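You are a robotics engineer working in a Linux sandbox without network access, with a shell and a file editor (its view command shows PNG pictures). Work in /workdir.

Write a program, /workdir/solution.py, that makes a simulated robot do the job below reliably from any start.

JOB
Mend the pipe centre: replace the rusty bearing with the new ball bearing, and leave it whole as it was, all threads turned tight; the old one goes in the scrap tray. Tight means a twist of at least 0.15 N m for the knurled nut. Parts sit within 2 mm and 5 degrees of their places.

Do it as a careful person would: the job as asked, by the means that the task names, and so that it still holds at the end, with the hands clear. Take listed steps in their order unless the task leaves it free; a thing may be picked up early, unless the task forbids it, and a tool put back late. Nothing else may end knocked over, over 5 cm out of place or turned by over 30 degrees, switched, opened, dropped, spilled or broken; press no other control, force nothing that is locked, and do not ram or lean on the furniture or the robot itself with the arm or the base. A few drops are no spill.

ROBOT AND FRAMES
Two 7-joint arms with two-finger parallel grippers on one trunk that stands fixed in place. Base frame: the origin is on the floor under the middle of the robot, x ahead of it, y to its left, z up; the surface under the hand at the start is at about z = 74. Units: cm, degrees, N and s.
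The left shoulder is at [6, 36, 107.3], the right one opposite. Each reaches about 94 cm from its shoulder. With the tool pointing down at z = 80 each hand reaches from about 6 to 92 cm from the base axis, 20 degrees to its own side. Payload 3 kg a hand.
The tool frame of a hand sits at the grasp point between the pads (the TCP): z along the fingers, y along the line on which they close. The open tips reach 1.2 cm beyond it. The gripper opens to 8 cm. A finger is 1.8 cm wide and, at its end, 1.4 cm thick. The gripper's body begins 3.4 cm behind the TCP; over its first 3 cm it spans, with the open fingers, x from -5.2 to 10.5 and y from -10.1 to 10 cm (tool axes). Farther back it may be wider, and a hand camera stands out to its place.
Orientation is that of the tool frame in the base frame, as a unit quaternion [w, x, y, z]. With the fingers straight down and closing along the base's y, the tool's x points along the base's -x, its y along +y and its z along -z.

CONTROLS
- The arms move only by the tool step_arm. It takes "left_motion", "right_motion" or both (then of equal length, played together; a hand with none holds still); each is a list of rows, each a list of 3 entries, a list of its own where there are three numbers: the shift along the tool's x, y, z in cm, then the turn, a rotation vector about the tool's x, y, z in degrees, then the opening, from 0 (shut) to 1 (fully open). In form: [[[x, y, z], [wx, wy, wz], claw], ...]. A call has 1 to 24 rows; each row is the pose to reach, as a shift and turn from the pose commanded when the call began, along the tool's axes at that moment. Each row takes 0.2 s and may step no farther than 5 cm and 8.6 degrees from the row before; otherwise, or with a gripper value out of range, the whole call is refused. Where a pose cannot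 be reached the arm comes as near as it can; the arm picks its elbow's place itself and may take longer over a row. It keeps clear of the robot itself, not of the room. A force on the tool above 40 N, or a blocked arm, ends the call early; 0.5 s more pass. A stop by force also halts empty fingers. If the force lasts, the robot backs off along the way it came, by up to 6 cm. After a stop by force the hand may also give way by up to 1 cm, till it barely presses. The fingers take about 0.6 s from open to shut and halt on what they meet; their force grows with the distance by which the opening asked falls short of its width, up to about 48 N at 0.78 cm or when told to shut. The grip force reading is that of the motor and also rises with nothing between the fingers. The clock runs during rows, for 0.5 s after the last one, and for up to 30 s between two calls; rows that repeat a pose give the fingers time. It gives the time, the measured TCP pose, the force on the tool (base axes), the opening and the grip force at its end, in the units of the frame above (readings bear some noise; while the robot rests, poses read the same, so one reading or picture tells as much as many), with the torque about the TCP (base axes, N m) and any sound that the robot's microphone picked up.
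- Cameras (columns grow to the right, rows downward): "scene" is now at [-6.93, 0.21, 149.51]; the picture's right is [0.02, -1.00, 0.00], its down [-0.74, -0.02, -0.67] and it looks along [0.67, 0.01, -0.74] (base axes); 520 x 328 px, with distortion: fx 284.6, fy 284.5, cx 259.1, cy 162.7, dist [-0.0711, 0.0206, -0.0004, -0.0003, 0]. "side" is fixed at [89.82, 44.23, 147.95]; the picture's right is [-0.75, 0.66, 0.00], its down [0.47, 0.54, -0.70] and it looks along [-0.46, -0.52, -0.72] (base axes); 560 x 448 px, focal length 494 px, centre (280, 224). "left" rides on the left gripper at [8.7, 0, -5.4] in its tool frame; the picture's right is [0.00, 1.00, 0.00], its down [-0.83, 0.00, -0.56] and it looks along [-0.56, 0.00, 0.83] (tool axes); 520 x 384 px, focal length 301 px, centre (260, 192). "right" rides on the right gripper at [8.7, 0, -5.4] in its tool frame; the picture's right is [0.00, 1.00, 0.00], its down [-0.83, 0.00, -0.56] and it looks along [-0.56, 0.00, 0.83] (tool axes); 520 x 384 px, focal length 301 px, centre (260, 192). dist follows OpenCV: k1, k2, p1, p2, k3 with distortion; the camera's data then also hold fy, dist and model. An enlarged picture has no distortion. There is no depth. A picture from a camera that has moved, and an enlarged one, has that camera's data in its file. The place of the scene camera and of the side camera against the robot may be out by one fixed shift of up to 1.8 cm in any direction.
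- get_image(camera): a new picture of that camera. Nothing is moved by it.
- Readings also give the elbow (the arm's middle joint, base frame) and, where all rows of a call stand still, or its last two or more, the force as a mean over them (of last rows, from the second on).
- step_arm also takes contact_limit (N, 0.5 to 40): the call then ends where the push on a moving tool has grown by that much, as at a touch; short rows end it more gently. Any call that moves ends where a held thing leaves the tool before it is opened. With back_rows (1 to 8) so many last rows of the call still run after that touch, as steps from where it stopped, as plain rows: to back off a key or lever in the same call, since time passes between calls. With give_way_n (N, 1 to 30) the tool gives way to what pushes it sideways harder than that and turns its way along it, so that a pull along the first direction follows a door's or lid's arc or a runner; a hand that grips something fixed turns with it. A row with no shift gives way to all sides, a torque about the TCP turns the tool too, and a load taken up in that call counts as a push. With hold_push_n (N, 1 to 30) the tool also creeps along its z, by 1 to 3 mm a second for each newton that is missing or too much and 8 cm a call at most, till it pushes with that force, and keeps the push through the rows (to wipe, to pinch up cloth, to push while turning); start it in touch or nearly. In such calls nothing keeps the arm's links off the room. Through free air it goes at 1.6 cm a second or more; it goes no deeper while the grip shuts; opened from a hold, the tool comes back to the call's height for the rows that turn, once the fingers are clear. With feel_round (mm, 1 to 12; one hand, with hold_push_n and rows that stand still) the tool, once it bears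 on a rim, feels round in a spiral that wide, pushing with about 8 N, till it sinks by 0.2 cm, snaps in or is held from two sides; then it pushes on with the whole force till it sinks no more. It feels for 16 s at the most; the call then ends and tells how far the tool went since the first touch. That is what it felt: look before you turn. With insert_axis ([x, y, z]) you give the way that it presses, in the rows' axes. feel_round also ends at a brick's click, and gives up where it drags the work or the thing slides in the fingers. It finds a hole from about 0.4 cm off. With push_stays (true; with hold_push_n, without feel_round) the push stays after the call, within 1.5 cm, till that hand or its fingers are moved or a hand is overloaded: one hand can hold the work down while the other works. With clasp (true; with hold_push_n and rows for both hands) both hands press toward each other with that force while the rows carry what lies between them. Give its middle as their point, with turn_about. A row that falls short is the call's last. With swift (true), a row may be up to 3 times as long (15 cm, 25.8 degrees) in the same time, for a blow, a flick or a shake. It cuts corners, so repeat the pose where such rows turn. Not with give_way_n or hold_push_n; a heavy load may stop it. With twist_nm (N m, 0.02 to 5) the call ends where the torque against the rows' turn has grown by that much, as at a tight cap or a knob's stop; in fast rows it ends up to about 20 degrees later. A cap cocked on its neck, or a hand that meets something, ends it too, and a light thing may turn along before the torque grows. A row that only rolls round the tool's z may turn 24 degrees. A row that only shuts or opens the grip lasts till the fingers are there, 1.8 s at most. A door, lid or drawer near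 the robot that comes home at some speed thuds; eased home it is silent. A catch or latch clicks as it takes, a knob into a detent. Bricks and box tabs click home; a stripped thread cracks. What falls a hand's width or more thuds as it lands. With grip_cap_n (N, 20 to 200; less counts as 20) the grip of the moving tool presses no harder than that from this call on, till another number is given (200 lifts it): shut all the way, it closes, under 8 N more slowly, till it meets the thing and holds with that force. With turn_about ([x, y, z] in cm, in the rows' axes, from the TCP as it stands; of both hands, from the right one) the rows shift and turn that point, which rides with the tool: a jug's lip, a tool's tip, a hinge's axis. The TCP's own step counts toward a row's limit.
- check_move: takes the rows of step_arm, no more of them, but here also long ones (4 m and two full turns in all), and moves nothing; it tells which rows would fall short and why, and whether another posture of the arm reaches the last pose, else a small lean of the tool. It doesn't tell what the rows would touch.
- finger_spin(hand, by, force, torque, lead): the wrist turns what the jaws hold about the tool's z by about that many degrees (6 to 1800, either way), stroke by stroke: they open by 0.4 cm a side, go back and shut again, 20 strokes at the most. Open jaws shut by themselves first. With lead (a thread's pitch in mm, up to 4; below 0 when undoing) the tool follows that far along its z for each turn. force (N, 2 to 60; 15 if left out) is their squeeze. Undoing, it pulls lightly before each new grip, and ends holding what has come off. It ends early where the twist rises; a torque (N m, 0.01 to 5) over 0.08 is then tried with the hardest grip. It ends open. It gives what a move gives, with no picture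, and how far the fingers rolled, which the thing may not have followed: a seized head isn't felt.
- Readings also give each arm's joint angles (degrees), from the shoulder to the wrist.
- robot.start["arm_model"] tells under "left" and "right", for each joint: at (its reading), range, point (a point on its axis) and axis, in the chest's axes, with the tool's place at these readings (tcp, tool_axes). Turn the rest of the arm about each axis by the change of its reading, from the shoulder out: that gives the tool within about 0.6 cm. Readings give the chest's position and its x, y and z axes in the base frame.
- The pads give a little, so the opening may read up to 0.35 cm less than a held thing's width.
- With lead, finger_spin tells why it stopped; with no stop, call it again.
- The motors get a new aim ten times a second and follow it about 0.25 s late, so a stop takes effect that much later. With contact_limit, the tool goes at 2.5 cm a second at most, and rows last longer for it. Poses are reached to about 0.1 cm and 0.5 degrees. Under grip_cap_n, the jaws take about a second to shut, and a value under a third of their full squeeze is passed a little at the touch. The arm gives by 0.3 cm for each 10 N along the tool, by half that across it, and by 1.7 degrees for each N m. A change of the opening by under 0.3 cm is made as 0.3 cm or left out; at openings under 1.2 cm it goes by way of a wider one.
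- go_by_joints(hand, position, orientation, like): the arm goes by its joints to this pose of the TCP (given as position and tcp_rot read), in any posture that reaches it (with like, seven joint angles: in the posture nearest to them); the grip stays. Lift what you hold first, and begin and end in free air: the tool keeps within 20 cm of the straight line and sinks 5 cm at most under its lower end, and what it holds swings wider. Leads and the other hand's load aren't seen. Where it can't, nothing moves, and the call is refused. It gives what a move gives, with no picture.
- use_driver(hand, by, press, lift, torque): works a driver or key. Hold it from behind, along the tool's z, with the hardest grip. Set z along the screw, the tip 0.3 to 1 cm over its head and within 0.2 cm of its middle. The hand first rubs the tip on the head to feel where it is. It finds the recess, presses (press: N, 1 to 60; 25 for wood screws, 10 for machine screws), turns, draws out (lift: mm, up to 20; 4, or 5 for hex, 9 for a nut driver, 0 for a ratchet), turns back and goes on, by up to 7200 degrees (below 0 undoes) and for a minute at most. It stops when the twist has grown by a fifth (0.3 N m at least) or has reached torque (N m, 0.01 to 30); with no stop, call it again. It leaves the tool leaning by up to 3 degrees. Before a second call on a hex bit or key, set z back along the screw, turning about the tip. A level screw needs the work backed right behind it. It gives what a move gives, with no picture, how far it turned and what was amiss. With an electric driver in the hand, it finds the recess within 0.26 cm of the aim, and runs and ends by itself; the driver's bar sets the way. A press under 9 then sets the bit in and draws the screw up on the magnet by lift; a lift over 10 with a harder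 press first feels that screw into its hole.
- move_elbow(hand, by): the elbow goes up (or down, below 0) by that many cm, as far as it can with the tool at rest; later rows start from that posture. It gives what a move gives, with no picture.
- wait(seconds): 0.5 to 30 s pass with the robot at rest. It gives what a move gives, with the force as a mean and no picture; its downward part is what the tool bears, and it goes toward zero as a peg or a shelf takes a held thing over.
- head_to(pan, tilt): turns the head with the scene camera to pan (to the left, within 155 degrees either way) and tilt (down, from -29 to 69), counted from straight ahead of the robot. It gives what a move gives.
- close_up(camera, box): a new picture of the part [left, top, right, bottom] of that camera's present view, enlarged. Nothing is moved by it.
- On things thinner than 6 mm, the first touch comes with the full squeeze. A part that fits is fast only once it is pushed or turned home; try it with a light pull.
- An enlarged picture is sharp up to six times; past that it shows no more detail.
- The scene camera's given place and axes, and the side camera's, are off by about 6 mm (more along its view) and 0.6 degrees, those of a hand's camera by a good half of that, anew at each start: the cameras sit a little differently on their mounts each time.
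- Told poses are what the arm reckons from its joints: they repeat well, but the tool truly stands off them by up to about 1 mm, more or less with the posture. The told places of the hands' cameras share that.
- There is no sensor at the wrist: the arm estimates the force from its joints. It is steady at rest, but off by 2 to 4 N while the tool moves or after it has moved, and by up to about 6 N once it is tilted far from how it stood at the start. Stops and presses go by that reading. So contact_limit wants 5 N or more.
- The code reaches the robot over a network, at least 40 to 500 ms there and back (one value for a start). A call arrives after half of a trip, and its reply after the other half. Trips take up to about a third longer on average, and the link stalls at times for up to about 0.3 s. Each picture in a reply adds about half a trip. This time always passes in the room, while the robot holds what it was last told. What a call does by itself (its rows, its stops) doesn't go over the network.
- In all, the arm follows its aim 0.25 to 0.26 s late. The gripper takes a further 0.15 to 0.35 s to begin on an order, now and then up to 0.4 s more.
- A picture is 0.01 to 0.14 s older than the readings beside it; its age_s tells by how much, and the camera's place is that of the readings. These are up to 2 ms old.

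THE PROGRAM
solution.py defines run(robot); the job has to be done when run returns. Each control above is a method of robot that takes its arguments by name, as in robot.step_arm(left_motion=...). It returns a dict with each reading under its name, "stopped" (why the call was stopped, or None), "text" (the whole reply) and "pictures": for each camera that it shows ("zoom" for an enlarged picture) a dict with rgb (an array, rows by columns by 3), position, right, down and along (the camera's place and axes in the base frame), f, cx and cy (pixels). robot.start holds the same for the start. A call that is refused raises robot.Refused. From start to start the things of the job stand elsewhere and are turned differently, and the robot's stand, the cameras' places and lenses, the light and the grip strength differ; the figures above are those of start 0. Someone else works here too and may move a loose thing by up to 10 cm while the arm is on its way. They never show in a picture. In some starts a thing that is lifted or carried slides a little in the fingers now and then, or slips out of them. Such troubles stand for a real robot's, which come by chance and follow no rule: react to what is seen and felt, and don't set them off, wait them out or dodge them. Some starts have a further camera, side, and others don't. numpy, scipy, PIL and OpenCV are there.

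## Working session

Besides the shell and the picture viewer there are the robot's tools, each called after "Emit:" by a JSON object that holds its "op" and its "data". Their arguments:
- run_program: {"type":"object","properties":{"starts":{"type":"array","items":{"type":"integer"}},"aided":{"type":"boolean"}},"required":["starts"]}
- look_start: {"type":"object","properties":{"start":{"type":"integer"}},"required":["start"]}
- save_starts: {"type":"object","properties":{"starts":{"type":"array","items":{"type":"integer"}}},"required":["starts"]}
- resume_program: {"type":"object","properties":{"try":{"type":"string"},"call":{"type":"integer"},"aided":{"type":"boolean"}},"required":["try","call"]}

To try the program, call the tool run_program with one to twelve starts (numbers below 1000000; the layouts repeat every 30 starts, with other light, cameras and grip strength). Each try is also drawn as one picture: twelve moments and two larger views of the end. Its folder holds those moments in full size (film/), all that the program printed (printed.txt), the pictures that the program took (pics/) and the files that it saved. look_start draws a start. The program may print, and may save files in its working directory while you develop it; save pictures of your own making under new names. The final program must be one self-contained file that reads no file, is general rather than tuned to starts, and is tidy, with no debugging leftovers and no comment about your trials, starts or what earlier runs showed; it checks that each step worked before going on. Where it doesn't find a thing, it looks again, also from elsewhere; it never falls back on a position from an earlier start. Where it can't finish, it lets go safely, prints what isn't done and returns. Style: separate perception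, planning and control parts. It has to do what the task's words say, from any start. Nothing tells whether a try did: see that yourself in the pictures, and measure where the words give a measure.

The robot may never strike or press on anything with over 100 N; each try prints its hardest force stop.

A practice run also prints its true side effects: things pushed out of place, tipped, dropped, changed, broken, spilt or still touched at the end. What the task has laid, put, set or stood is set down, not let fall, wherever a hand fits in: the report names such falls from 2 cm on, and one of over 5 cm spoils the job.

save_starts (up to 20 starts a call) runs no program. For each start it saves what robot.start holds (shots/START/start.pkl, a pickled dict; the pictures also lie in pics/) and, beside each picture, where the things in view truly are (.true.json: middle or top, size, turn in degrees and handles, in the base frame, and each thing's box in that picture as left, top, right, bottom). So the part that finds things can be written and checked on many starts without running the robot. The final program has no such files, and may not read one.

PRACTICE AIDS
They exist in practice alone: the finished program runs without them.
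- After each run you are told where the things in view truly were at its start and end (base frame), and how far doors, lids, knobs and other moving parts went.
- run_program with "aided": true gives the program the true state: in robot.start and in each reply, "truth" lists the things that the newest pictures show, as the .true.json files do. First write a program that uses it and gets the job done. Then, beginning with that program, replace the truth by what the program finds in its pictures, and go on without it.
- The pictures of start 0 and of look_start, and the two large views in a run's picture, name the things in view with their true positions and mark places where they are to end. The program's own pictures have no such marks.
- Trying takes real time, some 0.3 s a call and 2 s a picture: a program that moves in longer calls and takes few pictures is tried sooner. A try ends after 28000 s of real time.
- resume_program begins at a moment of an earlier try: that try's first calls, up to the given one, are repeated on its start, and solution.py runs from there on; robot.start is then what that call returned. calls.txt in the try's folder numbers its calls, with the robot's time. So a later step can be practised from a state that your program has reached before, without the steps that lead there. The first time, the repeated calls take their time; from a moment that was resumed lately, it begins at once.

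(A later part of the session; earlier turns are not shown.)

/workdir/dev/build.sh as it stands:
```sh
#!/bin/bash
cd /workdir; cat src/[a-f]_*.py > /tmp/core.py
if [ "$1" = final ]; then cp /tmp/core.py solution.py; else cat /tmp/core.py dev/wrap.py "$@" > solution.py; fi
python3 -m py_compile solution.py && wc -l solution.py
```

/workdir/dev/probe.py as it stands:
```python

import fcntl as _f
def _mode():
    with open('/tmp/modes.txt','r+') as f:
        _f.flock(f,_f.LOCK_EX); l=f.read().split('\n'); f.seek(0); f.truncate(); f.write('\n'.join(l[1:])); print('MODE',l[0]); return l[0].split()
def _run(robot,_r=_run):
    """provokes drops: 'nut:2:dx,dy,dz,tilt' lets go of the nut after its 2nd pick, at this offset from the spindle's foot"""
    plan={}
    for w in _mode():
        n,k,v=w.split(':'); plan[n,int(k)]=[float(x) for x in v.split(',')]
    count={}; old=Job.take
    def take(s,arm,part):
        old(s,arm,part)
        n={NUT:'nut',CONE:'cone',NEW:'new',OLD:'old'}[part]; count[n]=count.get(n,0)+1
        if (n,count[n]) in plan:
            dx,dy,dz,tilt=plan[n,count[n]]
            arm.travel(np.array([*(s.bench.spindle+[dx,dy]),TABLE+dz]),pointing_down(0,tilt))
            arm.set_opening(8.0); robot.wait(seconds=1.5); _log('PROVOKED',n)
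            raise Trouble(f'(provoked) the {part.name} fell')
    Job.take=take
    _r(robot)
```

```bash
cd /workdir; cat src/b_fit.py src/c_scene.py; cat dev/wrap.py dev/lg.sh
```

```text
# ---------------------------------------------------------------------------
# Perception: pictures, and the outlines of parts fitted to them
# ---------------------------------------------------------------------------

class View:
    """An undistorted picture and its camera, corrected by the error of the camera's mount."""

    def __init__(self, picture, mount=np.zeros(6)):
        self.rgb = cv2.GaussianBlur(picture["rgb"].astype(np.float32), (0, 0), 1.0)
        self.told_eye = np.array(picture["position"], float)
        self.told_axes = np.column_stack([picture[k] for k in ("right", "down", "along")])
        self.focal = float(picture["f"])
        self.middle = np.array([picture["cx"], picture["cy"]], float)
        self.size = np.array(self.rgb.shape[1::-1])
        self.remount(mount)

    def remount(self, mount):
        self.eye = self.told_eye + self.told_axes @ mount[:3]
        self.axes = self.told_axes @ turn(mount[3:])

    def project(self, points):
        local = (np.asarray(points, float) - self.eye) @ self.axes
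        return self.middle + self.focal * local[..., :2] / np.maximum(local[..., 2:], 0.5)

    def on_level(self, pixels, z):
        """The points at height z that these pixels show."""
        flat = (np.asarray(pixels, float) - self.middle) / self.focal
        rays = flat @ self.axes[:, :2].T + self.axes[:, 2]
        return self.eye + rays * (z - self.eye[2]) / np.minimum(rays[..., 2:], -0.02)

    def scale(self, point):
        """Pixels to the cm at a point."""
        return self.focal / max((point - self.eye) @ self.axes[:, 2], 0.5)

    def shows(self, pixels, margin=2):
        return np.all((pixels > margin) & (pixels < self.size - 1 - margin), axis=-1)

    def sample(self, pixels, image=None):
        """Values at a two-dimensional array of pixels."""
        return cv2.remap(self.rgb if image is None else image, pixels.astype(np.float32), None,
                         cv2.INTER_LINEAR, borderMode=cv2.BORDER_REPLICATE)


def outline(part, pose, view, spacing=0.15):
    """The part's edges that a view shows.

    Gives their points in the part's own axes, their normals in the picture, and
    the sign of the step in brightness along each normal (0 where it is unknown).
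    """
    frame = frame_round(pose.axis)
    eye = (view.eye - pose.centre) @ frame
    corners = np.array(part.profile)
    sides = np.diff(corners, axis=0)
    faces = np.vstack([[0, -1], unit(np.column_stack([sides[:, 1], -sides[:, 0]])), [0, 1]])
    pieces = []

    def circle(radius, height):
        angles = np.linspace(0, 2 * np.pi, int(2 * np.pi * radius / spacing) + 6, endpoint=False)
        radial = np.column_stack([np.cos(angles), np.sin(angles), 0 * angles])
        return radial, radius * radial + height * UP

    def add(points, tangents, outward, sign, keep):
        pieces.append([a[keep] for a in (points, tangents, outward, np.full(len(points), sign))])

    for index, (radius, height) in enumerate(corners):
        radial, points = circle(radius, height)
        below, above = (n[0] * radial + n[1] * UP for n in faces[index:index + 2])
        lit = [np.sum(n * (eye - points), axis=1) > 0 for n in (below, above)]
        add(points, np.cross(UP, radial), below + above, part.outside, lit[0] != lit[1])
        if index in part.creases:
            add(points, np.cross(UP, radial), below + above, 0, lit[0] & lit[1])
    for mark in part.marks:
        radial, points = circle(mark.radius, mark.height)
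        facing = np.sign(mark.height) * unit(eye - points)[:, 2] > 0.2
        add(points, np.cross(UP, radial), radial, mark.sign, facing & (mark.half * (radial @ eye) >= 0))
    for (radius, height), side, normal in zip(corners, sides, faces[1:]):
        cosine = (radius + normal[1] / normal[0] * (height - eye[2])) / max(np.hypot(*eye[:2]), 1e-6)
        steps = np.linspace(0, 1, int(np.hypot(*side) / spacing) + 2)[1:-1, None]
        for way in (1, -1) if abs(cosine) < 0.95 else ():
            angle = np.arctan2(eye[1], eye[0]) + way * np.arccos(cosine)
            radial = np.array([np.cos(angle), np.sin(angle), 0])
            along = side[0] * radial + side[1] * UP
            points = radius * radial + height * UP + steps * along
            add(points, along + 0 * points, radial + 0 * points, part.outside, slice(None))

    points, tangents, outward, signs = (np.concatenate(column) for column in zip(*pieces))
    across = np.cross(tangents, points - eye)
    across *= np.sign(np.sum(across * outward, axis=1, keepdims=True))
    normals = unit(across @ frame.T @ view.axes[:, :2])
    keep = view.shows(view.project(pose.centre + points @ frame.T))
    return points[keep], normals[keep], signs[keep]


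def placed(points, pose):
    return pose.centre + points @ frame_round(pose.axis).T


def body(part, pose, shrink=0.0):
    """Points all round a part, drawn in toward its middle by shrink."""
    angles = np.linspace(0, 2 * np.pi, 24, endpoint=False)
    corners = [(r - shrink, z - np.clip(z, -shrink, shrink)) for r, z in part.profile]
    return placed(np.array([[r * np.cos(a), r * np.sin(a), z] for r, z in corners for a in angles]), pose)


def edge_step(inner, outer, signs):
    """How clearly colours step from inner to outer in the expected way."""
    change = outer - inner
    return np.where(signs == 0, np.sqrt(np.mean(change ** 2, axis=-1)), signs * change.mean(axis=-1))


def snap(view, part, pose, reach, mask=None):
    """Slides the outline over the picture, at the part's height, to where it fits best.

    With a mask of the part's colour, it also counts how much of that lies within the outline.
    """
    points, normals, signs = outline(part, pose, view, spacing=0.3)
    if len(points) < 12:
        return replace(pose, quality=0.0)
    scale = view.scale(pose.centre)
    gap = max(1.5, 0.08 * scale)
    span = np.arange(-np.floor(reach * scale / gap), np.floor(reach * scale / gap) + 1) * gap
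    shifts = np.stack(np.meshgrid(span, span), axis=-1).reshape(-1, 1, 2)
    pixels = view.project(placed(points, pose)) + shifts
    inner, outer, before, after = (view.sample(pixels + way * gap * direction)
                                   for direction in (normals, normals[:, ::-1] * [1, -1]) for way in (-1, 1))
    steps = edge_step(inner, outer, signs) - edge_step(before, after, 0)
    scores = np.clip(steps / (np.mean(inner + outer, axis=-1) + 20) / 0.12, -1, 1).mean(axis=1)
    if mask is not None:
        scores += 0.7 * view.sample(pixels - 2 * gap * normals, mask.astype(np.float32)).mean(axis=1)
    best = np.argmax(scores)
    centre = view.on_level(view.project(pose.centre) + shifts[best, 0], pose.centre[2])
    return Pose(centre, pose.axis, float(scores[best]))


def match(view, part, pose, reach):
    """Looks for the picture's edges within reach pixels of the outline.

    Gives the outline's points and normals, the edges found, and which of them are clear.
    """
    points, normals, signs = outline(part, pose, view)
    if len(points) == 0:
        return points, normals, normals, np.zeros(0, bool)
    pixels = view.project(placed(points, pose))
    offsets = np.arange(-np.ceil(reach) - 2, np.ceil(reach) + 3)
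    strips = pixels[:, None] + offsets[:, None] * normals[:, None]
    along = normals[:, None, ::-1] * [1, -1]
    colours = sum(view.sample(strips + k * along) for k in (-2, 0, 2)) / 3
    steps = edge_step(colours[:, :-2], colours[:, 2:], signs[:, None])
    peaks = (steps[:, 1:-1] >= steps[:, :-2]) & (steps[:, 1:-1] >= steps[:, 2:])
    nearness = np.exp(-(offsets[2:-2] / reach) ** 2)
    best = np.argmax(peaks * np.sqrt(np.maximum(steps[:, 1:-1], 0)) * nearness, axis=1)
    rows = np.arange(len(best))
    before, peak, after = (steps[rows, best + k] for k in range(3))
    fine = np.clip(0.5 * (after - before) / np.maximum(2 * peak - before - after, 1e-6), -0.5, 0.5)
    edges = pixels + (offsets[best + 2] + fine)[:, None] * normals
    clear = peaks[rows, best] & (peak > 1.5 + 0.025 * colours[rows, best + 2].mean(axis=-1))
    return points, normals, edges, clear


def fit(views, part, arrange, spread, reach=0.25):
    """Finds the unknowns for which the part's outline lies on the edges in all views.

    arrange(unknowns) gives the part's pose; spread tells how large each unknown may be.
    Gives the unknowns and the share of the outline that is borne out.
    """
    spread = np.asarray(spread, float)
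    unknowns = np.zeros(len(spread))

    def misses(pose, matches):
        return np.concatenate([np.sum((view.project(placed(points, pose)) - edges) * normals, axis=1)
                               for view, (points, normals, edges, _) in zip(views, matches)])

    for share in (1.0, 0.6, 0.3, 0.15, 0.0):
        pose = arrange(unknowns)
        reaches = [max(2.0, share * reach * view.scale(pose.centre)) for view in views]
        matches = [match(view, part, pose, r) for view, r in zip(views, reaches)]
        clear = np.concatenate([m[3] for m in matches])
        if clear.sum() < 10:
            return unknowns, 0.0

        def residuals(scaled, noise=0.25 * max(reaches)):
            miss = misses(arrange(scaled * spread), matches)[clear] / noise
            return np.concatenate([0.4 * np.sign(miss) * np.sqrt(np.log1p(miss ** 2)), scaled])

        unknowns = least_squares(residuals, unknowns / spread, max_nfev=12).x * spread
    return unknowns, float(np.mean(clear & (np.abs(misses(arrange(unknowns), matches)) < 1.3)))


def refine(views, part, guess, shift=(1.0, 1.0, 0.01), lean=0.01, reach=0.25):
    """The pose near a guess that fits the views; shift and lean tell how far it may differ."""
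    frame = frame_round(guess.axis)

    def arrange(unknowns):
        return Pose(guess.centre + unknowns[:3], turn(frame[:, :2] @ unknowns[3:]) @ guess.axis)

    unknowns, quality = fit(views, part, arrange, [*shift, lean, lean], reach)
    return replace(arrange(unknowns), quality=quality)


def sighting(view, part, guess):
    """Where an upright part seems to be in a view whose camera may be well off, in the camera's axes."""
    along = view.axes[:, 2]
    guesses = [replace(guess, centre=guess.centre + step * along) for step in np.arange(-1.8, 2, 0.6)]
    snapped = sorted((snap(view, part, pose, 1.3) for pose in guesses), key=lambda pose: -pose.quality)
    seen = max((refine([view], part, pose, (1.0, 1.0, 0.5)) for pose in snapped[:3]), key=lambda p: p.quality)
    return (seen.centre - view.eye) @ view.axes


def calibrate(views, part, guess):
    """Finds a hand camera's mount error, and the place of an upright part seen from all round."""
    seen = [sighting(view, part, guess) for view in views]
    spread = np.array([0.25, 0.25, 0.6, 0.3, 0.3, 0.3, 2.0, 2.0])

    def arrange(unknowns):
        for view in views:
            view.remount(unknowns[:6])
        return Pose(guess.centre + [*unknowns[6:], 0])

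    def residuals(scaled):
        centre = arrange(scaled * spread).centre
        local = [(centre - view.eye) @ view.axes for view in views]
        return np.concatenate([(a - b * [a[2] / b[2], a[2] / b[2], 1]) / (0.04, 0.04, 0.15)
                               for a, b in zip(local, seen)] + [scaled])

    rough = least_squares(residuals, np.zeros(8), loss="soft_l1").x * spread
    step, quality = fit(views, part, lambda step: arrange(rough + step), spread, 0.15)
    return (rough + step)[:6], replace(arrange(rough + step), quality=quality)


# ---------------------------------------------------------------------------
# Perception: colours, boxes and the search for parts
# ---------------------------------------------------------------------------

# Logarithms of red and of blue over green, less those of the table's mat.
COLOURS = {"mat": (0.0, 0.0), "grey": (0.14, 0.15), "navy": (-0.14, 0.33), "azure": (-0.43, 0.38),
           "red": (1.13, 0.04), "rust": (0.6, -0.16), "brass": (0.3, -0.6)}


def tones(view):
    """For each pixel: red over green, blue over green and brightness, as logarithms."""
    logs = np.log(view.rgb + 4)
    return np.dstack([logs[..., 0] - logs[..., 1], logs[..., 2] - logs[..., 1], logs.mean(axis=2)])


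def mat_tone(view):
    """The tone of the table's mat, in a view that it fills for the most part."""
    pixels = tones(view)[::3, ::3].reshape(-1, 3)
    tone = np.median(pixels[pixels[:, :2].sum(axis=1) < np.percentile(pixels[:, :2].sum(axis=1), 60)], axis=0)
    return np.median(pixels[np.linalg.norm(pixels[:, :2] - tone[:2], axis=1) < 0.08], axis=0)


def colour_masks(view, mat):
    """Sorts the pixels by colour. Light grey ones also count as white."""
    relative = tones(view) - mat
    nearest = np.argmin([np.linalg.norm(relative[..., :2] - c, axis=2) for c in COLOURS.values()], axis=0)
    masks = {name: (nearest == index).astype(np.uint8) for index, name in enumerate(COLOURS)}
    masks["white"] = masks["grey"] & (relative[..., 2] > 0.2)
    return masks


def opened(mask, size):
    return cv2.morphologyEx(mask, cv2.MORPH_OPEN, np.ones((size, size), np.uint8))


def patches(mask):
    """The pixels of each patch in a mask, the largest patch first."""
    count, labels, stats, _ = cv2.connectedComponentsWithStats(mask)
    order = 1 + np.argsort(-stats[1:count, cv2.CC_STAT_AREA])
    return [np.argwhere(labels == label)[:, ::-1] for label in order[:8]]


def silhouette(view, points):
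    mask = np.zeros(view.rgb.shape[:2], np.uint8)
    hull = cv2.convexHull(np.round(16 * np.clip(view.project(points), -3000, 3000)).astype(np.int32))
    return cv2.fillConvexPoly(mask, hull, 1, shift=4)


def ground_outline(view, pixels):
    """The outline on the table that lies under or behind these pixels."""
    return cv2.convexHull(view.on_level(pixels, TABLE)[:, :2].astype(np.float32))[:, 0]


def depth_in(polygon, place):
    """How far a place lies inside a polygon; below 0 outside it."""
    return cv2.pointPolygonTest(polygon, (float(place[0]), float(place[1])), True)


def find_box(view, masks, box, allowed):
    """The box's place and turn, from the patch of its colour that it explains best."""
    best, best_share = None, 0.5
    for pixels in patches(opened(masks[box.colour], 3))[:5]:
        middle = view.on_level(pixels.mean(axis=0), TABLE + 0.6 * box.size[2])
        if len(pixels) < 0.25 * box.size[0] * box.size[1] * view.scale(middle) ** 2 or not allowed(middle):
            continue
        patch = np.zeros(view.rgb.shape[:2], np.uint8)
        patch[pixels[:, 1], pixels[:, 0]] = 1
        gain = patch.astype(np.float32) - masks["mat"]

        def moved(step):
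            return replace(box, centre=middle[:2] + step[:2], yaw=10 * step[2])

        def loss(step):
            return -cv2.sumElems(gain * silhouette(view, moved(step).corners()))[0] / len(pixels)

        start = min((np.array([0, 0, yaw / 10]) for yaw in range(-90, 90, 15)), key=loss)
        result = minimize(loss, start, method="Nelder-Mead", options={
            "initial_simplex": start + np.vstack([np.zeros(3), np.eye(3)]), "xatol": 0.05, "maxfev": 120})
        if -result.fun > best_share:
            best, best_share = moved(result.x), -result.fun
    return best


def resting(part, place, floor, lean=0, heading=0):
    """The part's pose as it touches a floor at a place."""
    axis = leaning(lean, heading)
    return Pose(np.array([*place[:2], floor + part.depth(axis)]), axis)


def colour_share(view, mask, part, pose):
    """How much of the part's picture lies in a colour's mask."""
    inside = silhouette(view, body(part, pose)) > 0
    return float(mask[inside].mean()) if inside.any() else 0.0


def looks_smooth(view, part, pose):
    """Whether the part's picture is free of edges other than its own, its bores aside."""
    scale = view.scale(pose.centre)
    inside = silhouette(view, body(part, pose))
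    for mark in part.marks:
        if mark.height * (view.eye - pose.centre) @ pose.axis > 0:
            inside[silhouette(view, body(replace(part, profile=((mark.radius, mark.height),)), pose)) > 0] = 0
    for x, y in view.project(placed(outline(part, pose, view, spacing=0.05)[0], pose)):
        cv2.circle(inside, (int(x), int(y)), int(max(3, 0.15 * scale)), 0, -1)
    slopes = np.hypot(*np.gradient(np.log(view.rgb.mean(axis=2) + 15))) * scale
    return inside.any() and np.mean(slopes[inside > 0] > 1) < 0.22


def righted(part, pose):
    """The same pose, with its axis upward if the part is alike from both ends."""
    return pose.overturned if part.reversible and pose.axis[2] < 0 else pose


def propped(part, pose):
    """Whether the part could not stay in this pose without something to lean on."""
    return all(abs(pose.lean - rest) > 10 for rest in part.rests)


def recognise(view, mask, part, rounds, reach, possible):
    """The part's pose in a close view, or None.

    rounds holds lists of guesses, the likeliest list first; a good fit ends the search.
    possible(part, pose) tells whether the part could rest like that.
    """
    fits = []
    for guesses in rounds:
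        snapped = [snap(view, part, guess, reach, None if part.mirrors else mask) for guess in guesses]
        for guess in sorted(snapped, key=lambda pose: -pose.quality)[:4]:
            pose = refine([view], part, guess, (0.5, 0.5, 0.3), 8.0, 0.3)
            if (pose.quality > 0.45 and possible(part, pose) and colour_share(view, mask, part, pose) > 0.2
                    and (not part.mirrors or looks_smooth(view, part, pose))):
                fits.append(righted(part, pose))
        if any(pose.quality > (0.66 if part.mirrors else 0.72) for pose in fits):
            break
    return max(fits, key=lambda pose: pose.quality - 0.1 * propped(part, pose), default=None)


def loose_guesses(view, part, pose, floors):
    """Rounds of guesses for a loose part that shows near a pose: as it is, flat, on its side, propped up."""
    def guesses(leans, step):
        poses = [resting(part, pose.centre, floor, lean, heading) for floor in floors for lean in leans
                 for heading in range(0, 360 if lean % 180 else 1, step)
                 if not (part.reversible and (lean, heading) >= (90, 180))]
        return [replace(p, centre=view.on_level(view.project(pose.centre), p.centre[2])) for p in poses]

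    flat = [lean for lean in part.rests if lean % 180 == 0]
    sideways = [guesses([lean], 15) for lean in part.rests if lean not in flat]
    return [[pose], guesses(flat, 360), *sideways, guesses((22, 50, 72), 45), guesses((130, 158), 45)]


def either_way(part, pose, fit_from, doubt=0.0):
    """The result of fit_from(pose); a nut that lies flat is tried both ways up.

    By doubt the fit with the nut's top face upward has to be the better one.
    """
    if part is not NUT or abs(pose.axis[2]) < 0.9:
        return fit_from(pose)
    ways = [(fit_from(pose), 0.03), (fit_from(pose.overturned), 0.0)]
    return max(ways, key=lambda way: way[0].quality + way[1] - doubt * (way[0].lean < 10))[0]


def on_spindle(view, mask, part, guess, bench):
    """The part's pose on the spindle in a close view, or None."""
    upright = bench.along_spindle(part)

    def on_axis(way):
        return max((refine([view], part, replace(pose, axis=way.axis), (0.06, 0.06, 0.3), 0.3, 0.15)
                    for pose in upright[::2]), key=lambda pose: pose.quality)

    if part is NUT:
        pose = either_way(part, upright[0], on_axis, doubt=0.06)
        if pose.quality > 0.45:
            return pose
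    axes = [leaning(lean, heading) for lean in (12, 25) for heading in range(0, 360, 45)]
    askew = [Pose(pose.centre + part.half * (axis - UP), axis) for pose in upright[::3] for axis in axes]
    return recognise(view, mask, part, [[guess], upright, askew], 0.4, bench.possible)


def settled(view, part, pose, floors):
    """A more exact pose for a part that evidently rests on one of these floors, with nothing to prop it."""
    lean = min(part.rests, key=lambda rest: abs(rest - pose.lean))
    rest = min((resting(part, pose.centre, floor, lean, pose.heading) for floor in floors),
               key=lambda guess: abs(guess.centre[2] - pose.centre[2]))
    if abs(lean - pose.lean) > 8 or abs(rest.centre[2] - pose.centre[2]) > 0.6:
        return pose

    def fit_from(guess):
        def arrange(unknowns):
            return Pose(guess.centre + [*unknowns[:2], 0], turn(unknowns[2] * UP) @ guess.axis)

        unknowns, quality = fit([view], part, arrange, (1.0, 1.0, 5.0), 0.12)
        return replace(arrange(unknowns), quality=quality)

    rest.centre = view.on_level(view.project(pose.centre), rest.centre[2])
    better = either_way(part, rest, fit_from)
    return better if better.quality > pose.quality - 0.15 else pose


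def spot(view, mask, part, bench):
    """Places in a wide view where the part may be, as standing poses, the likeliest first."""
    mask = mask.copy()
    for points in bench.known_bodies(part):
        mask[silhouette(view, points) > 0] = 0
    seeds = np.argwhere(mask)[:, ::-1]
    found = []
    for level in FLOORS:
        cells, counts = np.unique(np.round(view.on_level(seeds, level + part.half)[:, :2] / 2),
                                  axis=0, return_counts=True)
        for place, count in zip(2 * cells, counts):
            pose = resting(part, place, level)
            if count > 0.4 * view.scale(pose.centre) ** 2 and level in bench.floors(place):
                pose = snap(view, part, pose, 1.3)
                share = colour_share(view, mask, part, pose)
                if share > 0.15:
                    found.append(replace(pose, quality=pose.quality + min(share, 0.4)))
    best = []
    for pose in sorted(found, key=lambda pose: -pose.quality):
        if all(np.linalg.norm(pose.centre[:2] - other.centre[:2]) > part.radius + 2 for other in best):
            best.append(pose)
    return best




# ===== practice wrapper =====
import time as _time, pickle as _pickle, traceback as _tb
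np.set_printoptions(precision=2, suppress=True, linewidth=200)
_J={}; _LOG=[]; _T0=_time.time(); _N=[0]; _TRUTH={}; _CLK=[0]; _PIC=[0]
def _log(*a):
    _LOG.append(f"{_CLK[0]:6.1f} #{_N[0]:3d} p{_PIC[0]:02d} "+' '.join(str(x) for x in a))
class _Robot:
    def __init__(s,r): s._r=r; s.start=r.start; s.Refused=r.Refused
    def __getattr__(s,n):
        def f(**kw):
            _N[0]+=1
            if _N[0]>1500 or _time.time()-_T0>1800: raise RuntimeError('practice budget')
            r=getattr(s._r,n)(**kw); _CLK[0]=r.get('clock',_CLK[0])
            for sd in ('left','right'):
                if sd+'_joint angles' in r: _J[sd]=[round(v) for v in r[sd+'_joint angles']]
            for t in r.get('truth',[]):
                if 'centre' in t and not(t['name']=='ball bearing' and abs(t['centre'][2]-80.9)<0.15): _TRUTH[t['name']]=t
            if n=='close_up':
                _PIC[0]+=1; _pickle.dump(dict(full=r['pictures']['zoom'],truth=r.get('truth',[]),side=kw['camera']),open(f'p{_PIC[0]:03d}.pkl','wb'))
            if r.get('stopped') or n=='finger_spin':
                sd='left' if 'left_motion' in kw or kw.get('hand')=='left' else 'right'
                _log('  stop',n,(r['stopped'] or '')[:60],r.get(sd+'_position'),r.get(sd+'_wrist_force'),r.get(sd+'_gripper_width'),r.get('fingers rolled',''))
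            if n=='check_move' and 'fall short' in r['text']: _log('  short',r['text'][:110])
            return r
        return f
def _true(part):
    t=_TRUTH.get('ball bearing' if part is NEW else part.name)
    return '' if t is None else f"true {t['centre']} {t['tilt']}"
def _fmt(p): return 'None' if p is None else f"{p.centre} lean {p.lean:.1f} q {p.quality:.2f}"
def _hook(cls,name,after):
    old=getattr(cls,name)
    def new(s,*a,**k):
        try: r=old(s,*a,**k)
        except (Trouble,Failure) as e: _log(name,'!!',e); raise
        after(s,r,*a); return r
    setattr(cls,name,new)
_hook(Workplace,'look_at',lambda s,r,arm,part,g,reach:_log('look',arm.side[0],part.name,_fmt(r),_true(part),'' if r else f'guess {g.centre}'))
_hook(Workplace,'look_at_load',lambda s,r,arm:_log('load',arm.load.name,arm.held.centre,_fmt(arm.load_pose()),_true(arm.load)))
_hook(Workplace,'calibrate',lambda s,r,arm:_log('cal',arm.side,arm.camera.mount,s.bench.spindle))
_hook(Workplace,'survey',lambda s,r:_log('survey',{k:(b.centre,round(b.yaw)) for k,b in s.bench.boxes.items()},'leaflet',round(-depth_in(s.bench.leaflet,s.bench.spindle),1)))
_hook(Workplace,'search',lambda s,r,part,pl:_log('search done',part.name))
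_hook(Arm,'twist',lambda s,r:_log('twist',round(r,2)))
_hook(Arm,'first_reachable',lambda s,r,t:(r.yaw or r.tilt) and _log('  target',r.position,round(r.yaw),r.tilt,r.opening))
_hook(Arm,'feel_round',lambda s,r:_log('feel',s.position))
_hook(Job,'take',lambda s,r,arm,part:_log('took',part.name,arm.width,_J.get(arm.side)))
_hook(Job,'lower',lambda s,r,arm,*a:None)
_run=run
def run(robot):
    try: _run(_Robot(robot))
    finally:
        open('log.txt','w').write('\n'.join(_LOG)+'\n'); print('calls',_N[0],'pics',_PIC[0],'real',round(_time.time()-_T0),[l[17:] for l in _LOG if 'twist' in l])
_hook(Job,'ground_is',lambda s,r,arm,c,pl,h:r or _log('ground not',c,pl))
_order=Arm.order
def _o(s,control,**k):
    j=[round(v) for v in s.joints]; e=s.elbow
    try: r=_order(s,control,**k)
    except Trouble as x: _log('order !!',x); raise
    if control=='go_by_joints': _log('by joints',j,e,'->',[round(v) for v in s.joints],s.elbow,s.position)
    return r
Arm.order=_o
#!/bin/bash
# usage: lg.sh rundir [from_s] [to_s]
awk -v a=${2:-0} -v b=${3:-99999} '$1>=a && $1<=b' /workdir/runs/$1/log.txt | sed -e 's/stop step_arm stopped in row/stop row/; s/: the force on the tool chan[ged ]*/ F /; s/ q 0.00//; s/stop finger_spin/spin/; s/it has come off its thread and is still held/OFF/; s/it turns too hard, or the strokes slip, at about/HARD/; s/  */ /g; s/knurled //; s/ head//; s/ bearing//' | cut -c1-${W:-150}
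```

```bash
cd /workdir; cat > /tmp/modes.txt <<'EOF'
nut:2:-5.5,0,15,0
nut:2:-5.5,0,15,0
nut:1:-12,-8,15,20
nut:1:-15,0,15,-10 new:1:-14,0,15,-40
cone:1:-5,0,18,0
cone:1:-5,0,18,0
nut:1:-6,0,6,-45
nut:1:-6,0,6,-45
new:1:-6.5,0,8,-45
nut:1:-5.5,3,7,0
old:1:-6,0,7,-40
cone:2:-7,2,9,-40
EOF
dev/build.sh dev/probe.py
```

```text
1783 solution.py
```

Emit:
{"op": "run_program", "data": {"starts": [210,211,212,213,214,215,216,217,218,219,220,221], "aided": true}}

```text
start 210: the program ran to its end; ended at 778 s after 248 calls; force stops 0; side effects: none; picture: runs/031_start210/film.png
truly, at the start (base frame, cm): ball bearing middle [63.5, -29.0, 76.5], turned -91.0 degrees; cone head middle [57.0, -5.0, 82.8], turned -90.0 degrees; knurled nut middle [57.0, -5.0, 86.3], turned -90.0 degrees; scrap top [55.0, 20.0, 74.4], turned -87.0 degrees; scrap tray middle [55.0, 20.0, 75.4], turned -87.0 degrees; bearing carton middle [63.5, -29.0, 75.0], turned -97.0 degrees
truly, at the end (base frame, cm): ball bearing middle [57.0, -5.0, 83.1], turned -90.0 degrees; cone head middle [57.0, -5.0, 82.8], turned -89.0 degrees; knurled nut middle [57.0, -5.0, 86.3], turned 84.0 degrees; rusty bearing middle [55.0, 19.9, 74.9], turned -90.0 degrees; scrap top [55.0, 20.0, 74.4], turned -87.0 degrees; bearing carton middle [63.5, -29.0, 75.0], turned -97.0 degrees; scrap tray middle [55.0, 20.0, 75.4], turned -87.0 degrees
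MODE cone:2:-7,2,9,-40
Trying again: the right hand came down on something.
The pipe centre is mended and its nut is tight; the rusty bearing lies in the scrap tray.
calls 248 pics 53 real 382 ['wist 0.43']

start 211: the program ran to its end; ended at 773 s after 212 calls; force stops 0; side effects: none; picture: runs/031_start211/film.png
truly, at the start (base frame, cm): ball bearing middle [55.2, -10.2, 76.5], turned -79.0 degrees; cone head middle [62.0, 0.0, 82.8], turned -90.0 degrees; knurled nut middle [62.0, 0.0, 86.3], turned -90.0 degrees; scrap top [60.0, 25.0, 74.4], turned -87.0 degrees; bearing carton middle [55.2, -10.2, 75.0], turned -85.0 degrees; scrap tray middle [60.0, 25.0, 75.4], turned -87.0 degrees; leaflet middle [79.6, -7.7, 87.3], turned -81.0 degrees
truly, at the end (base frame, cm): ball bearing middle [62.0, 0.0, 83.1], turned -94.0 degrees; cone head middle [62.0, 0.0, 82.8], turned -90.0 degrees; knurled nut middle [62.0, 0.0, 86.3], turned -76.0 degrees; rusty bearing middle [60.5, 25.1, 74.9], turned -89.0 degrees; scrap top [60.0, 25.0, 74.4], turned -87.0 degrees; scrap tray middle [60.0, 25.0, 75.4], turned -87.0 degrees
MODE nut:1:-6,0,6,-45
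Trying again: the right hand came down on something.
The pipe centre is mended and its nut is tight; the rusty bearing lies in the scrap tray.
calls 212 pics 47 real 369 ['wist 0.47']

start 212: the program ran to its end; ended at 781 s after 248 calls; force stops 0; side effects: none; picture: runs/031_start212/film.png
truly, at the start (base frame, cm): ball bearing middle [43.5, -4.4, 76.5], turned -90.0 degrees; cone head middle [57.0, 5.0, 82.8], turned -90.0 degrees; knurled nut middle [57.0, 5.0, 86.3], turned -90.0 degrees; scrap top [55.0, 30.0, 74.4], turned -87.0 degrees; scrap tray middle [55.0, 30.0, 75.4], turned -87.0 degrees; bearing carton middle [43.5, -4.4, 75.0], turned -96.0 degrees
truly, at the end (base frame, cm): ball bearing middle [57.0, 5.0, 83.1], turned -90.0 degrees; cone head middle [57.0, 5.0, 82.8], turned -90.0 degrees; knurled nut middle [57.0, 5.0, 86.3], turned -106.0 degrees; rusty bearing middle [55.2, 30.2, 74.9], turned -89.0 degrees; scrap top [55.0, 30.0, 74.4], turned -87.0 degrees; scrap tray middle [55.0, 30.0, 75.4], turned -87.0 degrees
MODE old:1:-6,0,7,-40
Trying again: the left hand came down on something.
The pipe centre is mended and its nut is tight; the rusty bearing lies in the scrap tray.
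calls 248 pics 53 real 415 ['wist 0.47']

start 213: the program ran to its end; ended at 789 s after 261 calls; force stops 0; side effects: none; picture: runs/031_start213/film.png
truly, at the start (base frame, cm): ball bearing middle [58.8, -15.4, 76.5], turned -69.0 degrees; cone head middle [57.0, 5.0, 82.8], turned -90.0 degrees; knurled nut middle [57.0, 5.0, 86.3], turned -90.0 degrees; scrap top [55.0, 30.0, 74.4], turned -87.0 degrees; bearing carton middle [58.8, -15.4, 75.0], turned -75.0 degrees; scrap tray middle [55.0, 30.0, 75.4], turned -87.0 degrees
truly, at the end (base frame, cm): ball bearing middle [57.0, 5.0, 83.1], turned -81.0 degrees; cone head middle [57.0, 5.0, 82.8], turned -88.0 degrees; knurled nut middle [57.0, 5.0, 86.3], turned -48.0 degrees; rusty bearing middle [55.3, 30.1, 74.9], turned -84.0 degrees; scrap top [55.0, 30.0, 74.4], turned -87.0 degrees; scrap tray middle [55.0, 30.0, 75.4], turned -87.0 degrees; bearing carton middle [58.8, -15.4, 75.0], turned -75.0 degrees
MODE nut:2:-5.5,0,15,0
Trying again: the knurled nut slipped out of the fingers.
Trying again: (provoked) the knurled nut fell.
Trying again: the new bearing slipped out of the fingers.
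The pipe centre is mended and its nut is tight; the rusty bearing lies in the scrap tray.
calls 261 pics 54 real 415 ['wist 0.42']

start 214: the program ran to its end; ended at 810 s after 262 calls; force stops 0; side effects: none; picture: runs/031_start214/film.png
truly, at the start (base frame, cm): ball bearing middle [57.8, -17.8, 76.5], turned -73.0 degrees; cone head middle [57.0, -5.0, 82.8], turned -90.0 degrees; knurled nut middle [57.0, -5.0, 86.3], turned -90.0 degrees; scrap top [55.0, 20.0, 74.4], turned -87.0 degrees; scrap tray middle [55.0, 20.0, 75.4], turned -87.0 degrees; bearing carton middle [57.8, -17.8, 75.0], turned -79.0 degrees; leaflet middle [78.4, -15.6, 87.3], turned -78.0 degrees
truly, at the end (base frame, cm): ball bearing middle [57.0, -5.0, 83.1], turned -32.0 degrees; cone head middle [56.9, -5.0, 82.8], turned -87.0 degrees; knurled nut middle [57.0, -5.0, 86.3], turned -84.0 degrees; rusty bearing middle [55.1, 20.0, 74.9], turned 80.0 degrees; scrap top [55.0, 20.0, 74.4], turned -87.0 degrees; scrap tray middle [55.0, 20.0, 75.4], turned -87.0 degrees; bearing carton middle [57.8, -17.7, 75.0], turned -79.0 degrees
MODE nut:1:-15,0,15,-10 new:1:-14,0,15,-40
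Trying again: (provoked) the knurled nut fell.
Trying again: the rusty bearing slipped out of the fingers.
Trying again: the new bearing slipped out of the fingers.
The pipe centre is mended and its nut is tight; the rusty bearing lies in the scrap tray.
calls 262 pics 54 real 402 ['wist 0.54']

start 215: the program ran to its end; ended at 833 s after 263 calls; force stops 0; side effects: none; picture: runs/031_start215/film.png
truly, at the start (base frame, cm): ball bearing middle [55.9, -24.7, 76.5], turned -123.0 degrees; cone head middle [57.0, -10.0, 82.8], turned -90.0 degrees; knurled nut middle [57.0, -10.0, 86.3], turned -90.0 degrees; scrap top [55.0, 15.0, 74.4], turned -87.0 degrees; bearing carton middle [55.9, -24.7, 75.0], turned -129.0 degrees; scrap tray middle [55.0, 15.0, 75.4], turned -87.0 degrees
truly, at the end (base frame, cm): ball bearing middle [57.0, -10.0, 83.1], turned -106.0 degrees; cone head middle [57.0, -9.9, 82.8], turned -75.0 degrees; knurled nut middle [57.0, -10.0, 86.3], turned 85.0 degrees; rusty bearing middle [55.7, 15.4, 74.9], turned -91.0 degrees; scrap top [55.0, 15.0, 74.4], turned -87.0 degrees; bearing carton middle [55.9, -24.7, 75.0], turned -129.0 degrees; scrap tray middle [55.0, 15.0, 75.4], turned -87.0 degrees
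MODE new:1:-6.5,0,8,-45
Trying again: the right hand came down on something.
Trying again: the cone head is not where it was.
The pipe centre is mended and its nut is tight; the rusty bearing lies in the scrap tray.
calls 263 pics 57 real 411 ['wist 0.32']

start 216: the program ran to its end; ended at 1358 s after 518 calls; force stops 0; side effects: none; picture: runs/031_start216/film.png
truly, at the start (base frame, cm): ball bearing middle [58.6, -14.2, 76.5], turned -102.0 degrees; cone head middle [62.0, 5.0, 82.8], turned -90.0 degrees; knurled nut middle [62.0, 5.0, 86.3], turned -90.0 degrees; scrap top [60.0, 30.0, 74.4], turned -87.0 degrees; scrap tray middle [60.0, 30.0, 75.4], turned -87.0 degrees; bearing carton middle [58.6, -14.2, 75.0], turned -108.0 degrees
truly, at the end (base frame, cm): ball bearing middle [62.0, 5.0, 83.1], turned -105.0 degrees; cone head middle [62.0, 4.9, 82.8], turned -165.0 degrees; knurled nut middle [62.0, 5.0, 86.3], turned 135.0 degrees; rusty bearing middle [59.9, 30.3, 74.9], turned -90.0 degrees; scrap top [60.0, 30.0, 74.4], turned -87.0 degrees; scrap tray middle [60.0, 30.0, 75.4], turned -87.0 degrees; bearing carton middle [58.6, -14.2, 75.0], turned -108.0 degrees
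MODE nut:2:-5.5,0,15,0
Trying again: the cone head slipped out of the fingers.
Trying again: the cone head slipped out of the fingers.
Trying again: the cone head does not sit in the fingers as it should.
Trying again: (provoked) the knurled nut fell.
Trying again: the knurled nut lay hemmed in and had to be moved.
The pipe centre is mended and its nut is tight; the rusty bearing lies in the scrap tray.
calls 518 pics 95 real 757 ['wist 0.45']

start 217: the program ran to its end; ended at 731 s after 215 calls; force stops 0; side effects: none; picture: runs/031_start217/film.png
truly, at the start (base frame, cm): ball bearing middle [60.6, -20.9, 76.5], turned -102.0 degrees; cone head middle [62.0, 0.0, 82.8], turned -90.0 degrees; knurled nut middle [62.0, 0.0, 86.3], turned -90.0 degrees; scrap top [60.0, 25.0, 74.4], turned -87.0 degrees; scrap tray middle [60.0, 25.0, 75.4], turned -87.0 degrees; bearing carton middle [60.6, -20.9, 75.0], turned -108.0 degrees
truly, at the end (base frame, cm): ball bearing middle [62.0, 0.0, 83.1], turned -103.0 degrees; cone head middle [62.0, 0.0, 82.8], turned -79.0 degrees; knurled nut middle [62.0, 0.0, 86.3], turned -94.0 degrees; rusty bearing middle [59.8, 25.2, 74.9], turned -91.0 degrees; scrap top [60.0, 25.0, 74.4], turned -87.0 degrees; scrap tray middle [60.0, 25.0, 75.4], turned -87.0 degrees; bearing carton middle [60.6, -20.9, 75.0], turned -108.0 degrees
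MODE cone:1:-5,0,18,0
Trying again: (provoked) the cone head fell.
The pipe centre is mended and its nut is tight; the rusty bearing lies in the scrap tray.
calls 215 pics 47 real 346 ['wist 0.47']

start 218: the program ran to its end; ended at 827 s after 264 calls; force stops 0; side effects: none; picture: runs/031_start218/film.png
truly, at the start (base frame, cm): ball bearing middle [58.7, -14.2, 76.5], turned -107.0 degrees; cone head middle [57.0, 5.0, 82.8], turned -90.0 degrees; knurled nut middle [57.0, 5.0, 86.3], turned -90.0 degrees; scrap top [55.0, 30.0, 74.4], turned -87.0 degrees; bearing carton middle [58.7, -14.2, 75.0], turned -113.0 degrees; scrap tray middle [55.0, 30.0, 75.4], turned -87.0 degrees; leaflet middle [83.4, -8.0, 87.3], turned -99.0 degrees
truly, at the end (base frame, cm): ball bearing middle [57.0, 5.0, 83.1], turned -107.0 degrees; cone head middle [57.0, 5.0, 82.8], turned -74.0 degrees; knurled nut middle [57.0, 5.0, 86.3], turned 55.0 degrees; rusty bearing middle [55.0, 29.9, 74.9], turned -90.0 degrees; scrap top [55.0, 30.0, 74.4], turned -87.0 degrees; scrap tray middle [55.0, 30.0, 75.4], turned -87.0 degrees; bearing carton middle [58.7, -14.2, 75.0], turned -113.0 degrees
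MODE nut:1:-5.5,3,7,0
Trying again: (provoked) the knurled nut fell.
Trying again: the cone head is not where it was.
The pipe centre is mended and its nut is tight; the rusty bearing lies in the scrap tray.
calls 264 pics 55 real 399 ['wist 0.35']

start 219: the program ran to its end; ended at 833 s after 249 calls; force stops 0; side effects: none; picture: runs/031_start219/film.png
truly, at the start (base frame, cm): ball bearing middle [41.5, -21.1, 76.5], turned -69.0 degrees; cone head middle [57.0, -5.0, 82.8], turned -90.0 degrees; knurled nut middle [57.0, -5.0, 86.3], turned -90.0 degrees; scrap top [55.0, 20.0, 74.4], turned -87.0 degrees; scrap tray middle [55.0, 20.0, 75.4], turned -87.0 degrees; bearing carton middle [41.5, -21.1, 75.0], turned -75.0 degrees; leaflet middle [81.9, 7.1, 87.3], turned -102.0 degrees
truly, at the end (base frame, cm): ball bearing middle [57.0, -5.0, 83.1], turned -70.0 degrees; cone head middle [57.0, -5.0, 82.8], turned -135.0 degrees; knurled nut middle [57.0, -5.0, 86.3], turned 175.0 degrees; rusty bearing middle [55.0, 20.2, 74.9], turned -90.0 degrees; scrap top [55.0, 20.0, 74.4], turned -87.0 degrees; bearing carton middle [41.5, -21.1, 75.0], turned -75.0 degrees; scrap tray middle [55.0, 20.0, 75.4], turned -87.0 degrees
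MODE cone:1:-5,0,18,0
Trying again: (provoked) the cone head fell.
The pipe centre is mended and its nut is tight; the rusty bearing lies in the scrap tray.
calls 249 pics 52 real 466 ['wist 0.41']

start 220: the program ran to its end; ended at 810 s after 238 calls; force stops 1, the hardest at 40 N; side effects: none; picture: runs/031_start220/film.png
truly, at the start (base frame, cm): ball bearing middle [45.2, -22.4, 76.5], turned -122.0 degrees; cone head middle [57.0, 0.0, 82.8], turned -90.0 degrees; knurled nut middle [57.0, 0.0, 86.3], turned -90.0 degrees; scrap top [55.0, 25.0, 74.4], turned -87.0 degrees; scrap tray middle [55.0, 25.0, 75.4], turned -87.0 degrees; leaflet middle [76.9, -9.7, 87.3], turned -78.0 degrees; bearing carton middle [45.2, -22.4, 75.0], turned -128.0 degrees
truly, at the end (base frame, cm): ball bearing middle [57.0, 0.0, 83.1], turned -123.0 degrees; cone head middle [57.0, 0.0, 82.8], turned -130.0 degrees; knurled nut middle [57.0, 0.0, 86.3], turned 44.0 degrees; rusty bearing middle [54.9, 24.9, 74.9], turned -90.0 degrees; scrap top [55.0, 25.0, 74.4], turned -87.0 degrees; bearing carton middle [45.2, -22.4, 75.0], turned -128.0 degrees; scrap tray middle [55.0, 25.0, 75.4], turned -87.0 degrees
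MODE nut:1:-12,-8,15,20
Trying again: (provoked) the knurled nut fell.
The pipe centre is mended and its nut is tight; the rusty bearing lies in the scrap tray.
calls 238 pics 52 real 388 ['wist 0.56']

start 221: the program ran to its end; ended at 796 s after 212 calls; force stops 0; side effects: none; picture: runs/031_start221/film.png
truly, at the start (base frame, cm): ball bearing middle [59.4, -28.0, 76.5], turned -126.0 degrees; cone head middle [62.0, -5.0, 82.8], turned -90.0 degrees; knurled nut middle [62.0, -5.0, 86.3], turned -90.0 degrees; scrap top [60.0, 20.0, 74.4], turned -87.0 degrees; bearing carton middle [59.4, -28.0, 75.0], turned -132.0 degrees; scrap tray middle [60.0, 20.0, 75.4], turned -87.0 degrees; leaflet middle [89.9, -15.0, 87.3], turned -84.0 degrees
truly, at the end (base frame, cm): ball bearing middle [62.0, -5.0, 83.1], turned -128.0 degrees; cone head middle [62.0, -5.0, 82.8], turned -135.0 degrees; knurled nut middle [62.0, -5.0, 86.3], turned 74.0 degrees; rusty bearing middle [60.1, 19.9, 74.9], turned -90.0 degrees; scrap top [60.0, 20.0, 74.4], turned -87.0 degrees; bearing carton middle [59.4, -28.0, 75.0], turned -132.0 degrees; scrap tray middle [60.0, 20.0, 75.4], turned -87.0 degrees
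MODE nut:1:-6,0,6,-45
Trying again: the right hand came down on something.
The pipe centre is mended and its nut is tight; the rusty bearing lies in the scrap tray.
calls 212 pics 47 real 392 ['wist 0.5']
```

```bash
cd /workdir; grep -n "stop step_arm" runs/031_start220/log.txt | cut -c1-220; echo; W=140 dev/lg.sh 031_start220 100 330; echo ------; W=140 dev/lg.sh 031_start216 850 1200
```

```text
18: 350.4 # 90 p22   stop step_arm stopped in row 8 (right hand): the force on the tool changed [40.91, -2.08, 75.52] [0.1, -1.5, 2.3] 2.44 
25: 407.4 #118 p27   stop step_arm stopped in row 8 (right hand): the force on the tool changed [49.07, -12.06, 77.4] [1.0, 0.5, -1.0] 4.95 
32: 461.3 #147 p33   stop step_arm stopped in row 1 (right hand): the force on the tool passed  [54.92, 24.87, 75.61] [-0.1, 0.8, 0.8] 5.59 
51: 611.5 #221 p48   stop step_arm stopped in row 8 (right hand): the force on the tool changed [57.01, -0.03, 87.86] [0.4, 0.1, 1.3] 2.44 

 144.8 # 44 p16 spin [56.96, -0.09, 87.3] [0.7, 0.6, 0.3] 3.92 -801.0
 219.0 # 45 p16 spin [56.98, -0.05, 87.84] [-0.2, 0.8, 0.6] 3.92 -900.0
 263.6 # 46 p16 spin OFF [56.94, 0.02, 88.51] [-0.9, 0.9, -0.3] 2.5 -540.0
 266.8 # 48 p16 took nut 2.5 [-13, 39, 54, 109, -39, 52, -201]
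 283.4 # 55 p16 PROVOKED nut
 298.6 # 64 p18 look r nut [54.01 -8.02 74.7 ] lean 0.0 q 0.94 true [54.0, -8.0, 74.7] 0 
 298.6 # 64 p18 search done nut
 301.3 # 67 p19 look r nut [54.02 -7.98 74.7 ] lean 0.0 q 0.94 true [54.0, -8.0, 74.7] 0 
 301.3 # 68 p19 target [54.02 -7.98 75.49] 45 10 4.693999999999999
 313.6 # 73 p20 look r nut [54.02 -8. 74.7 ] lean 0.0 q 0.65 true [54.0, -8.0, 74.7] 0 
 325.8 # 78 p20 took nut 2.44 [14, 33, 13, 130, -19, 10, -2]
------
 856.1 #350 p70 look r nut [56.65 3.45 75.3 ] lean 90.0 q 0.64 true [56.4, 3.5, 75.3] 90 
 856.1 #350 p70 search done nut
 866.1 #353 p71 look r nut [56.4 3.45 75.3 ] lean 90.0 q 0.70 true [56.4, 3.5, 75.3] 90 
 866.1 #354 p71 target [56.4 3.45 75.64] 0 30 3.578628304160517
 897.5 #364 p71 stop row 8 (right hand) F [47.43, 3.46, 75.61] [0.5, -1.7, 1.2] 1.39 
 897.5 #364 p71 take !! the nut lay hemmed in and had to be moved
 912.4 #370 p71 by joints [28, -38, -35, 152, -23, 63, 10] [ -4.52 -46.8 136.31] -> [-36, -35, 26, 152, 17, 61, -23] [ -1.51 -26. 137.49] [ 
 919.3 #375 p73 look r nut [47.27 3.46 75.3 ] lean 90.0 q 0.99 true [47.3, 3.5, 75.3] 90 
 919.3 #375 p73 search done nut
 923.2 #378 p74 look r nut [47.28 3.45 75.3 ] lean 90.0 q 0.97 true [47.3, 3.5, 75.3] 90 
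 923.2 #379 p74 target [47.28 3.45 75.61] 90 -50 4.69537390616022
 945.9 #388 p74 took nut 2.46 [-94, -66, 137, 84, 8, 82, -45]
 954.7 #393 p76 load nut [-0.3 0.1 0.34] [42.28 0.96 89.91] lean 39.2 true [42.4, 1.0, 89.9] 140
 954.7 #394 p76 target [41.51 1.09 75.64] -30 30 4.6
 969.9 #401 p77 load nut [-0.29 -0.02 0.38] [41.85 0.84 75.32] lean 10.6 true [41.9, 0.8, 75.3] 167
 979.7 #407 p78 look r nut [41.61 0.82 74.7 ] lean 180.0 q 0.89 true [41.6, 0.8, 74.7] 180 
 986.5 #410 p78 by joints [-38, -35, 27, 152, 18, 61, -24] [ -1.2 -25.58 137.4 ] -> [-37, -35, 26, 152, 16, 61, -23] [ -1.38 -25.98 137.49] 
 991.2 #413 p79 look r nut [41.6 0.8 74.7] lean 180.0 q 0.91 true [41.6, 0.8, 74.7] 180 
 991.2 #414 p79 target [41.6 0.8 75.64] -15 30 4.693999999999999
1011.2 #423 p79 took nut 2.51 [-71, -49, 133, 137, 34, 6, 56]
1017.3 #428 p81 load nut [ 0.39 -0.01 0.97] [41.52 0.91 89.81] lean 149.4 true [41.4, 0.9, 89.9] 150
1017.3 #429 p81 target [42.44 0.11 75.7 ] -60 -50 4.6
1034.5 #437 p82 load nut [0.07 0.02 1.32] [41.96 1.03 74.79] lean 101.1 true [42.0, 0.9, 75.4] 100
1045.5 #443 p83 look r nut [41.24 0.25 75.3 ] lean 90.0 q 1.00 true [41.3, 0.2, 75.3] 90 
1057.3 #448 p84 look r nut [41.22 0.26 75.3 ] lean 90.0 q 1.00 true [41.3, 0.2, 75.3] 90 
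1057.3 #449 p84 target [41.22 0.26 75.61] 120 -50 4.693999999999997
1080.6 #458 p84 took nut 2.46 [18, 52, 45, 111, -73, 90, -15]
1090.0 #463 p86 load nut [-0.31 -0.02 0.28] [42.26 0.95 90.05] lean 40.4 true [42.2, 1.0, 90.1] 40
1090.0 #464 p86 target [41.6 1.18 75.64] -30 30 4.6
1107.3 #471 p87 load nut [-0.37 -0.03 0.34] [41.95 0.9 75.41] lean 8.1 true [41.8, 1.0, 75.5] 10
1118.1 #478 p88 look r nut [41.66 1.04 74.7 ] lean 0.0 q 0.96 true [41.7, 1.1, 74.7] 0 
1127.3 #481 p88 by joints [50, -53, -53, 150, -41, 74, 25] [ -3.38 -57.4 130.09] -> [-36, -35, 26, 152, 16, 61, -23] [ -1.4 -26. 137.49] [ 4
1132.0 #484 p89 look r nut [41.65 1.05 74.7 ] lean 0.0 q 0.98 true [41.7, 1.1, 74.7] 0 
1140.7 #489 p90 look r nut [41.64 1.07 74.7 ] lean 0.0 q 0.92 true [41.7, 1.1, 74.7] 0 
1149.5 #494 p90 took nut 2.46 [-87, -40, 138, 128, 54, 32, 10]
1157.4 #497 p91 load nut [ 0.05 -0. 0.66] [61.87 4.96 89.34] lean 0.2 true [61.9, 5.0, 89.4] 0
1164.3 #502 p92 load nut [0.07 0.01 0.71] [61.91 4.99 87.17] lean 0.0 true [62.0, 5.0, 87.2] 0
```

```bash
cd /workdir; W=170 dev/lg.sh 031_start220 415 480; sed -n 138,152p runs/031_start220/calls.txt | cut -c1-420; ls runs/031_start220 | head -20; grep -l "passed" runs/0[2-3]*/log.txt | head -20
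```

```text
 420.1 #127 p30 look r rusty [57.02 -0.08 83.08] lean 0.2 q 0.89 true [57.0, -0.1, 83.1] 0 
 435.3 #135 p30 took rusty 3.4 [21, 26, 15, 110, -9, 45, 41]
 435.3 #136 p31 load rusty [ 0.01 -0.01 0.81] [57.05 -0.07 89.18] lean 0.2 true [57.0, 0.0, 89.2] 0
 458.7 #146 p33 load rusty [ 0.02 -0.04 0.76] [54.92 24.9 74.87] lean 0.0 true [54.9, 25.0, 74.9] 0
 461.3 #147 p33 stop row 1 (right hand): the force on the tool passed [54.92, 24.87, 75.61] [-0.1, 0.8, 0.8] 5.59 
 463.4 #149 p34 look r rusty [54.92 24.9 74.9 ] lean 0.0 q 1.00 true [54.9, 24.9, 74.9] 0 
 472.8 #154 p36 look r new [ 45.22 -22.42 76.5 ] lean 0.0 q 0.87 true [45.2, -22.4, 76.5] 0 
138 440.8 s step_arm
139 446.1 s step_arm
140 447.2 s step_arm
141 452.4 s step_arm
142 452.9 s close_up
143 454.3 s step_arm
144 456.2 s step_arm
145 458.7 s step_arm
146 459.3 s close_up
147 461.3 s step_arm
148 463.4 s step_arm
149 463.8 s close_up
150 467.1 s step_arm
151 467.4 s close_up
152 468.5 s check_move
calls.txt
film
film.png
log.txt
p001.pkl
p002.pkl
p003.pkl
p004.pkl
p005.pkl
p006.pkl
p007.pkl
p008.pkl
p009.pkl
p010.pkl
p011.pkl
p012.pkl
p013.pkl
p014.pkl
p015.pkl
p016.pkl
runs/020_start1/log.txt
runs/020_start10/log.txt
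runs/020_start4/log.txt
runs/026_start94/log.txt
runs/031_start220/log.txt
```

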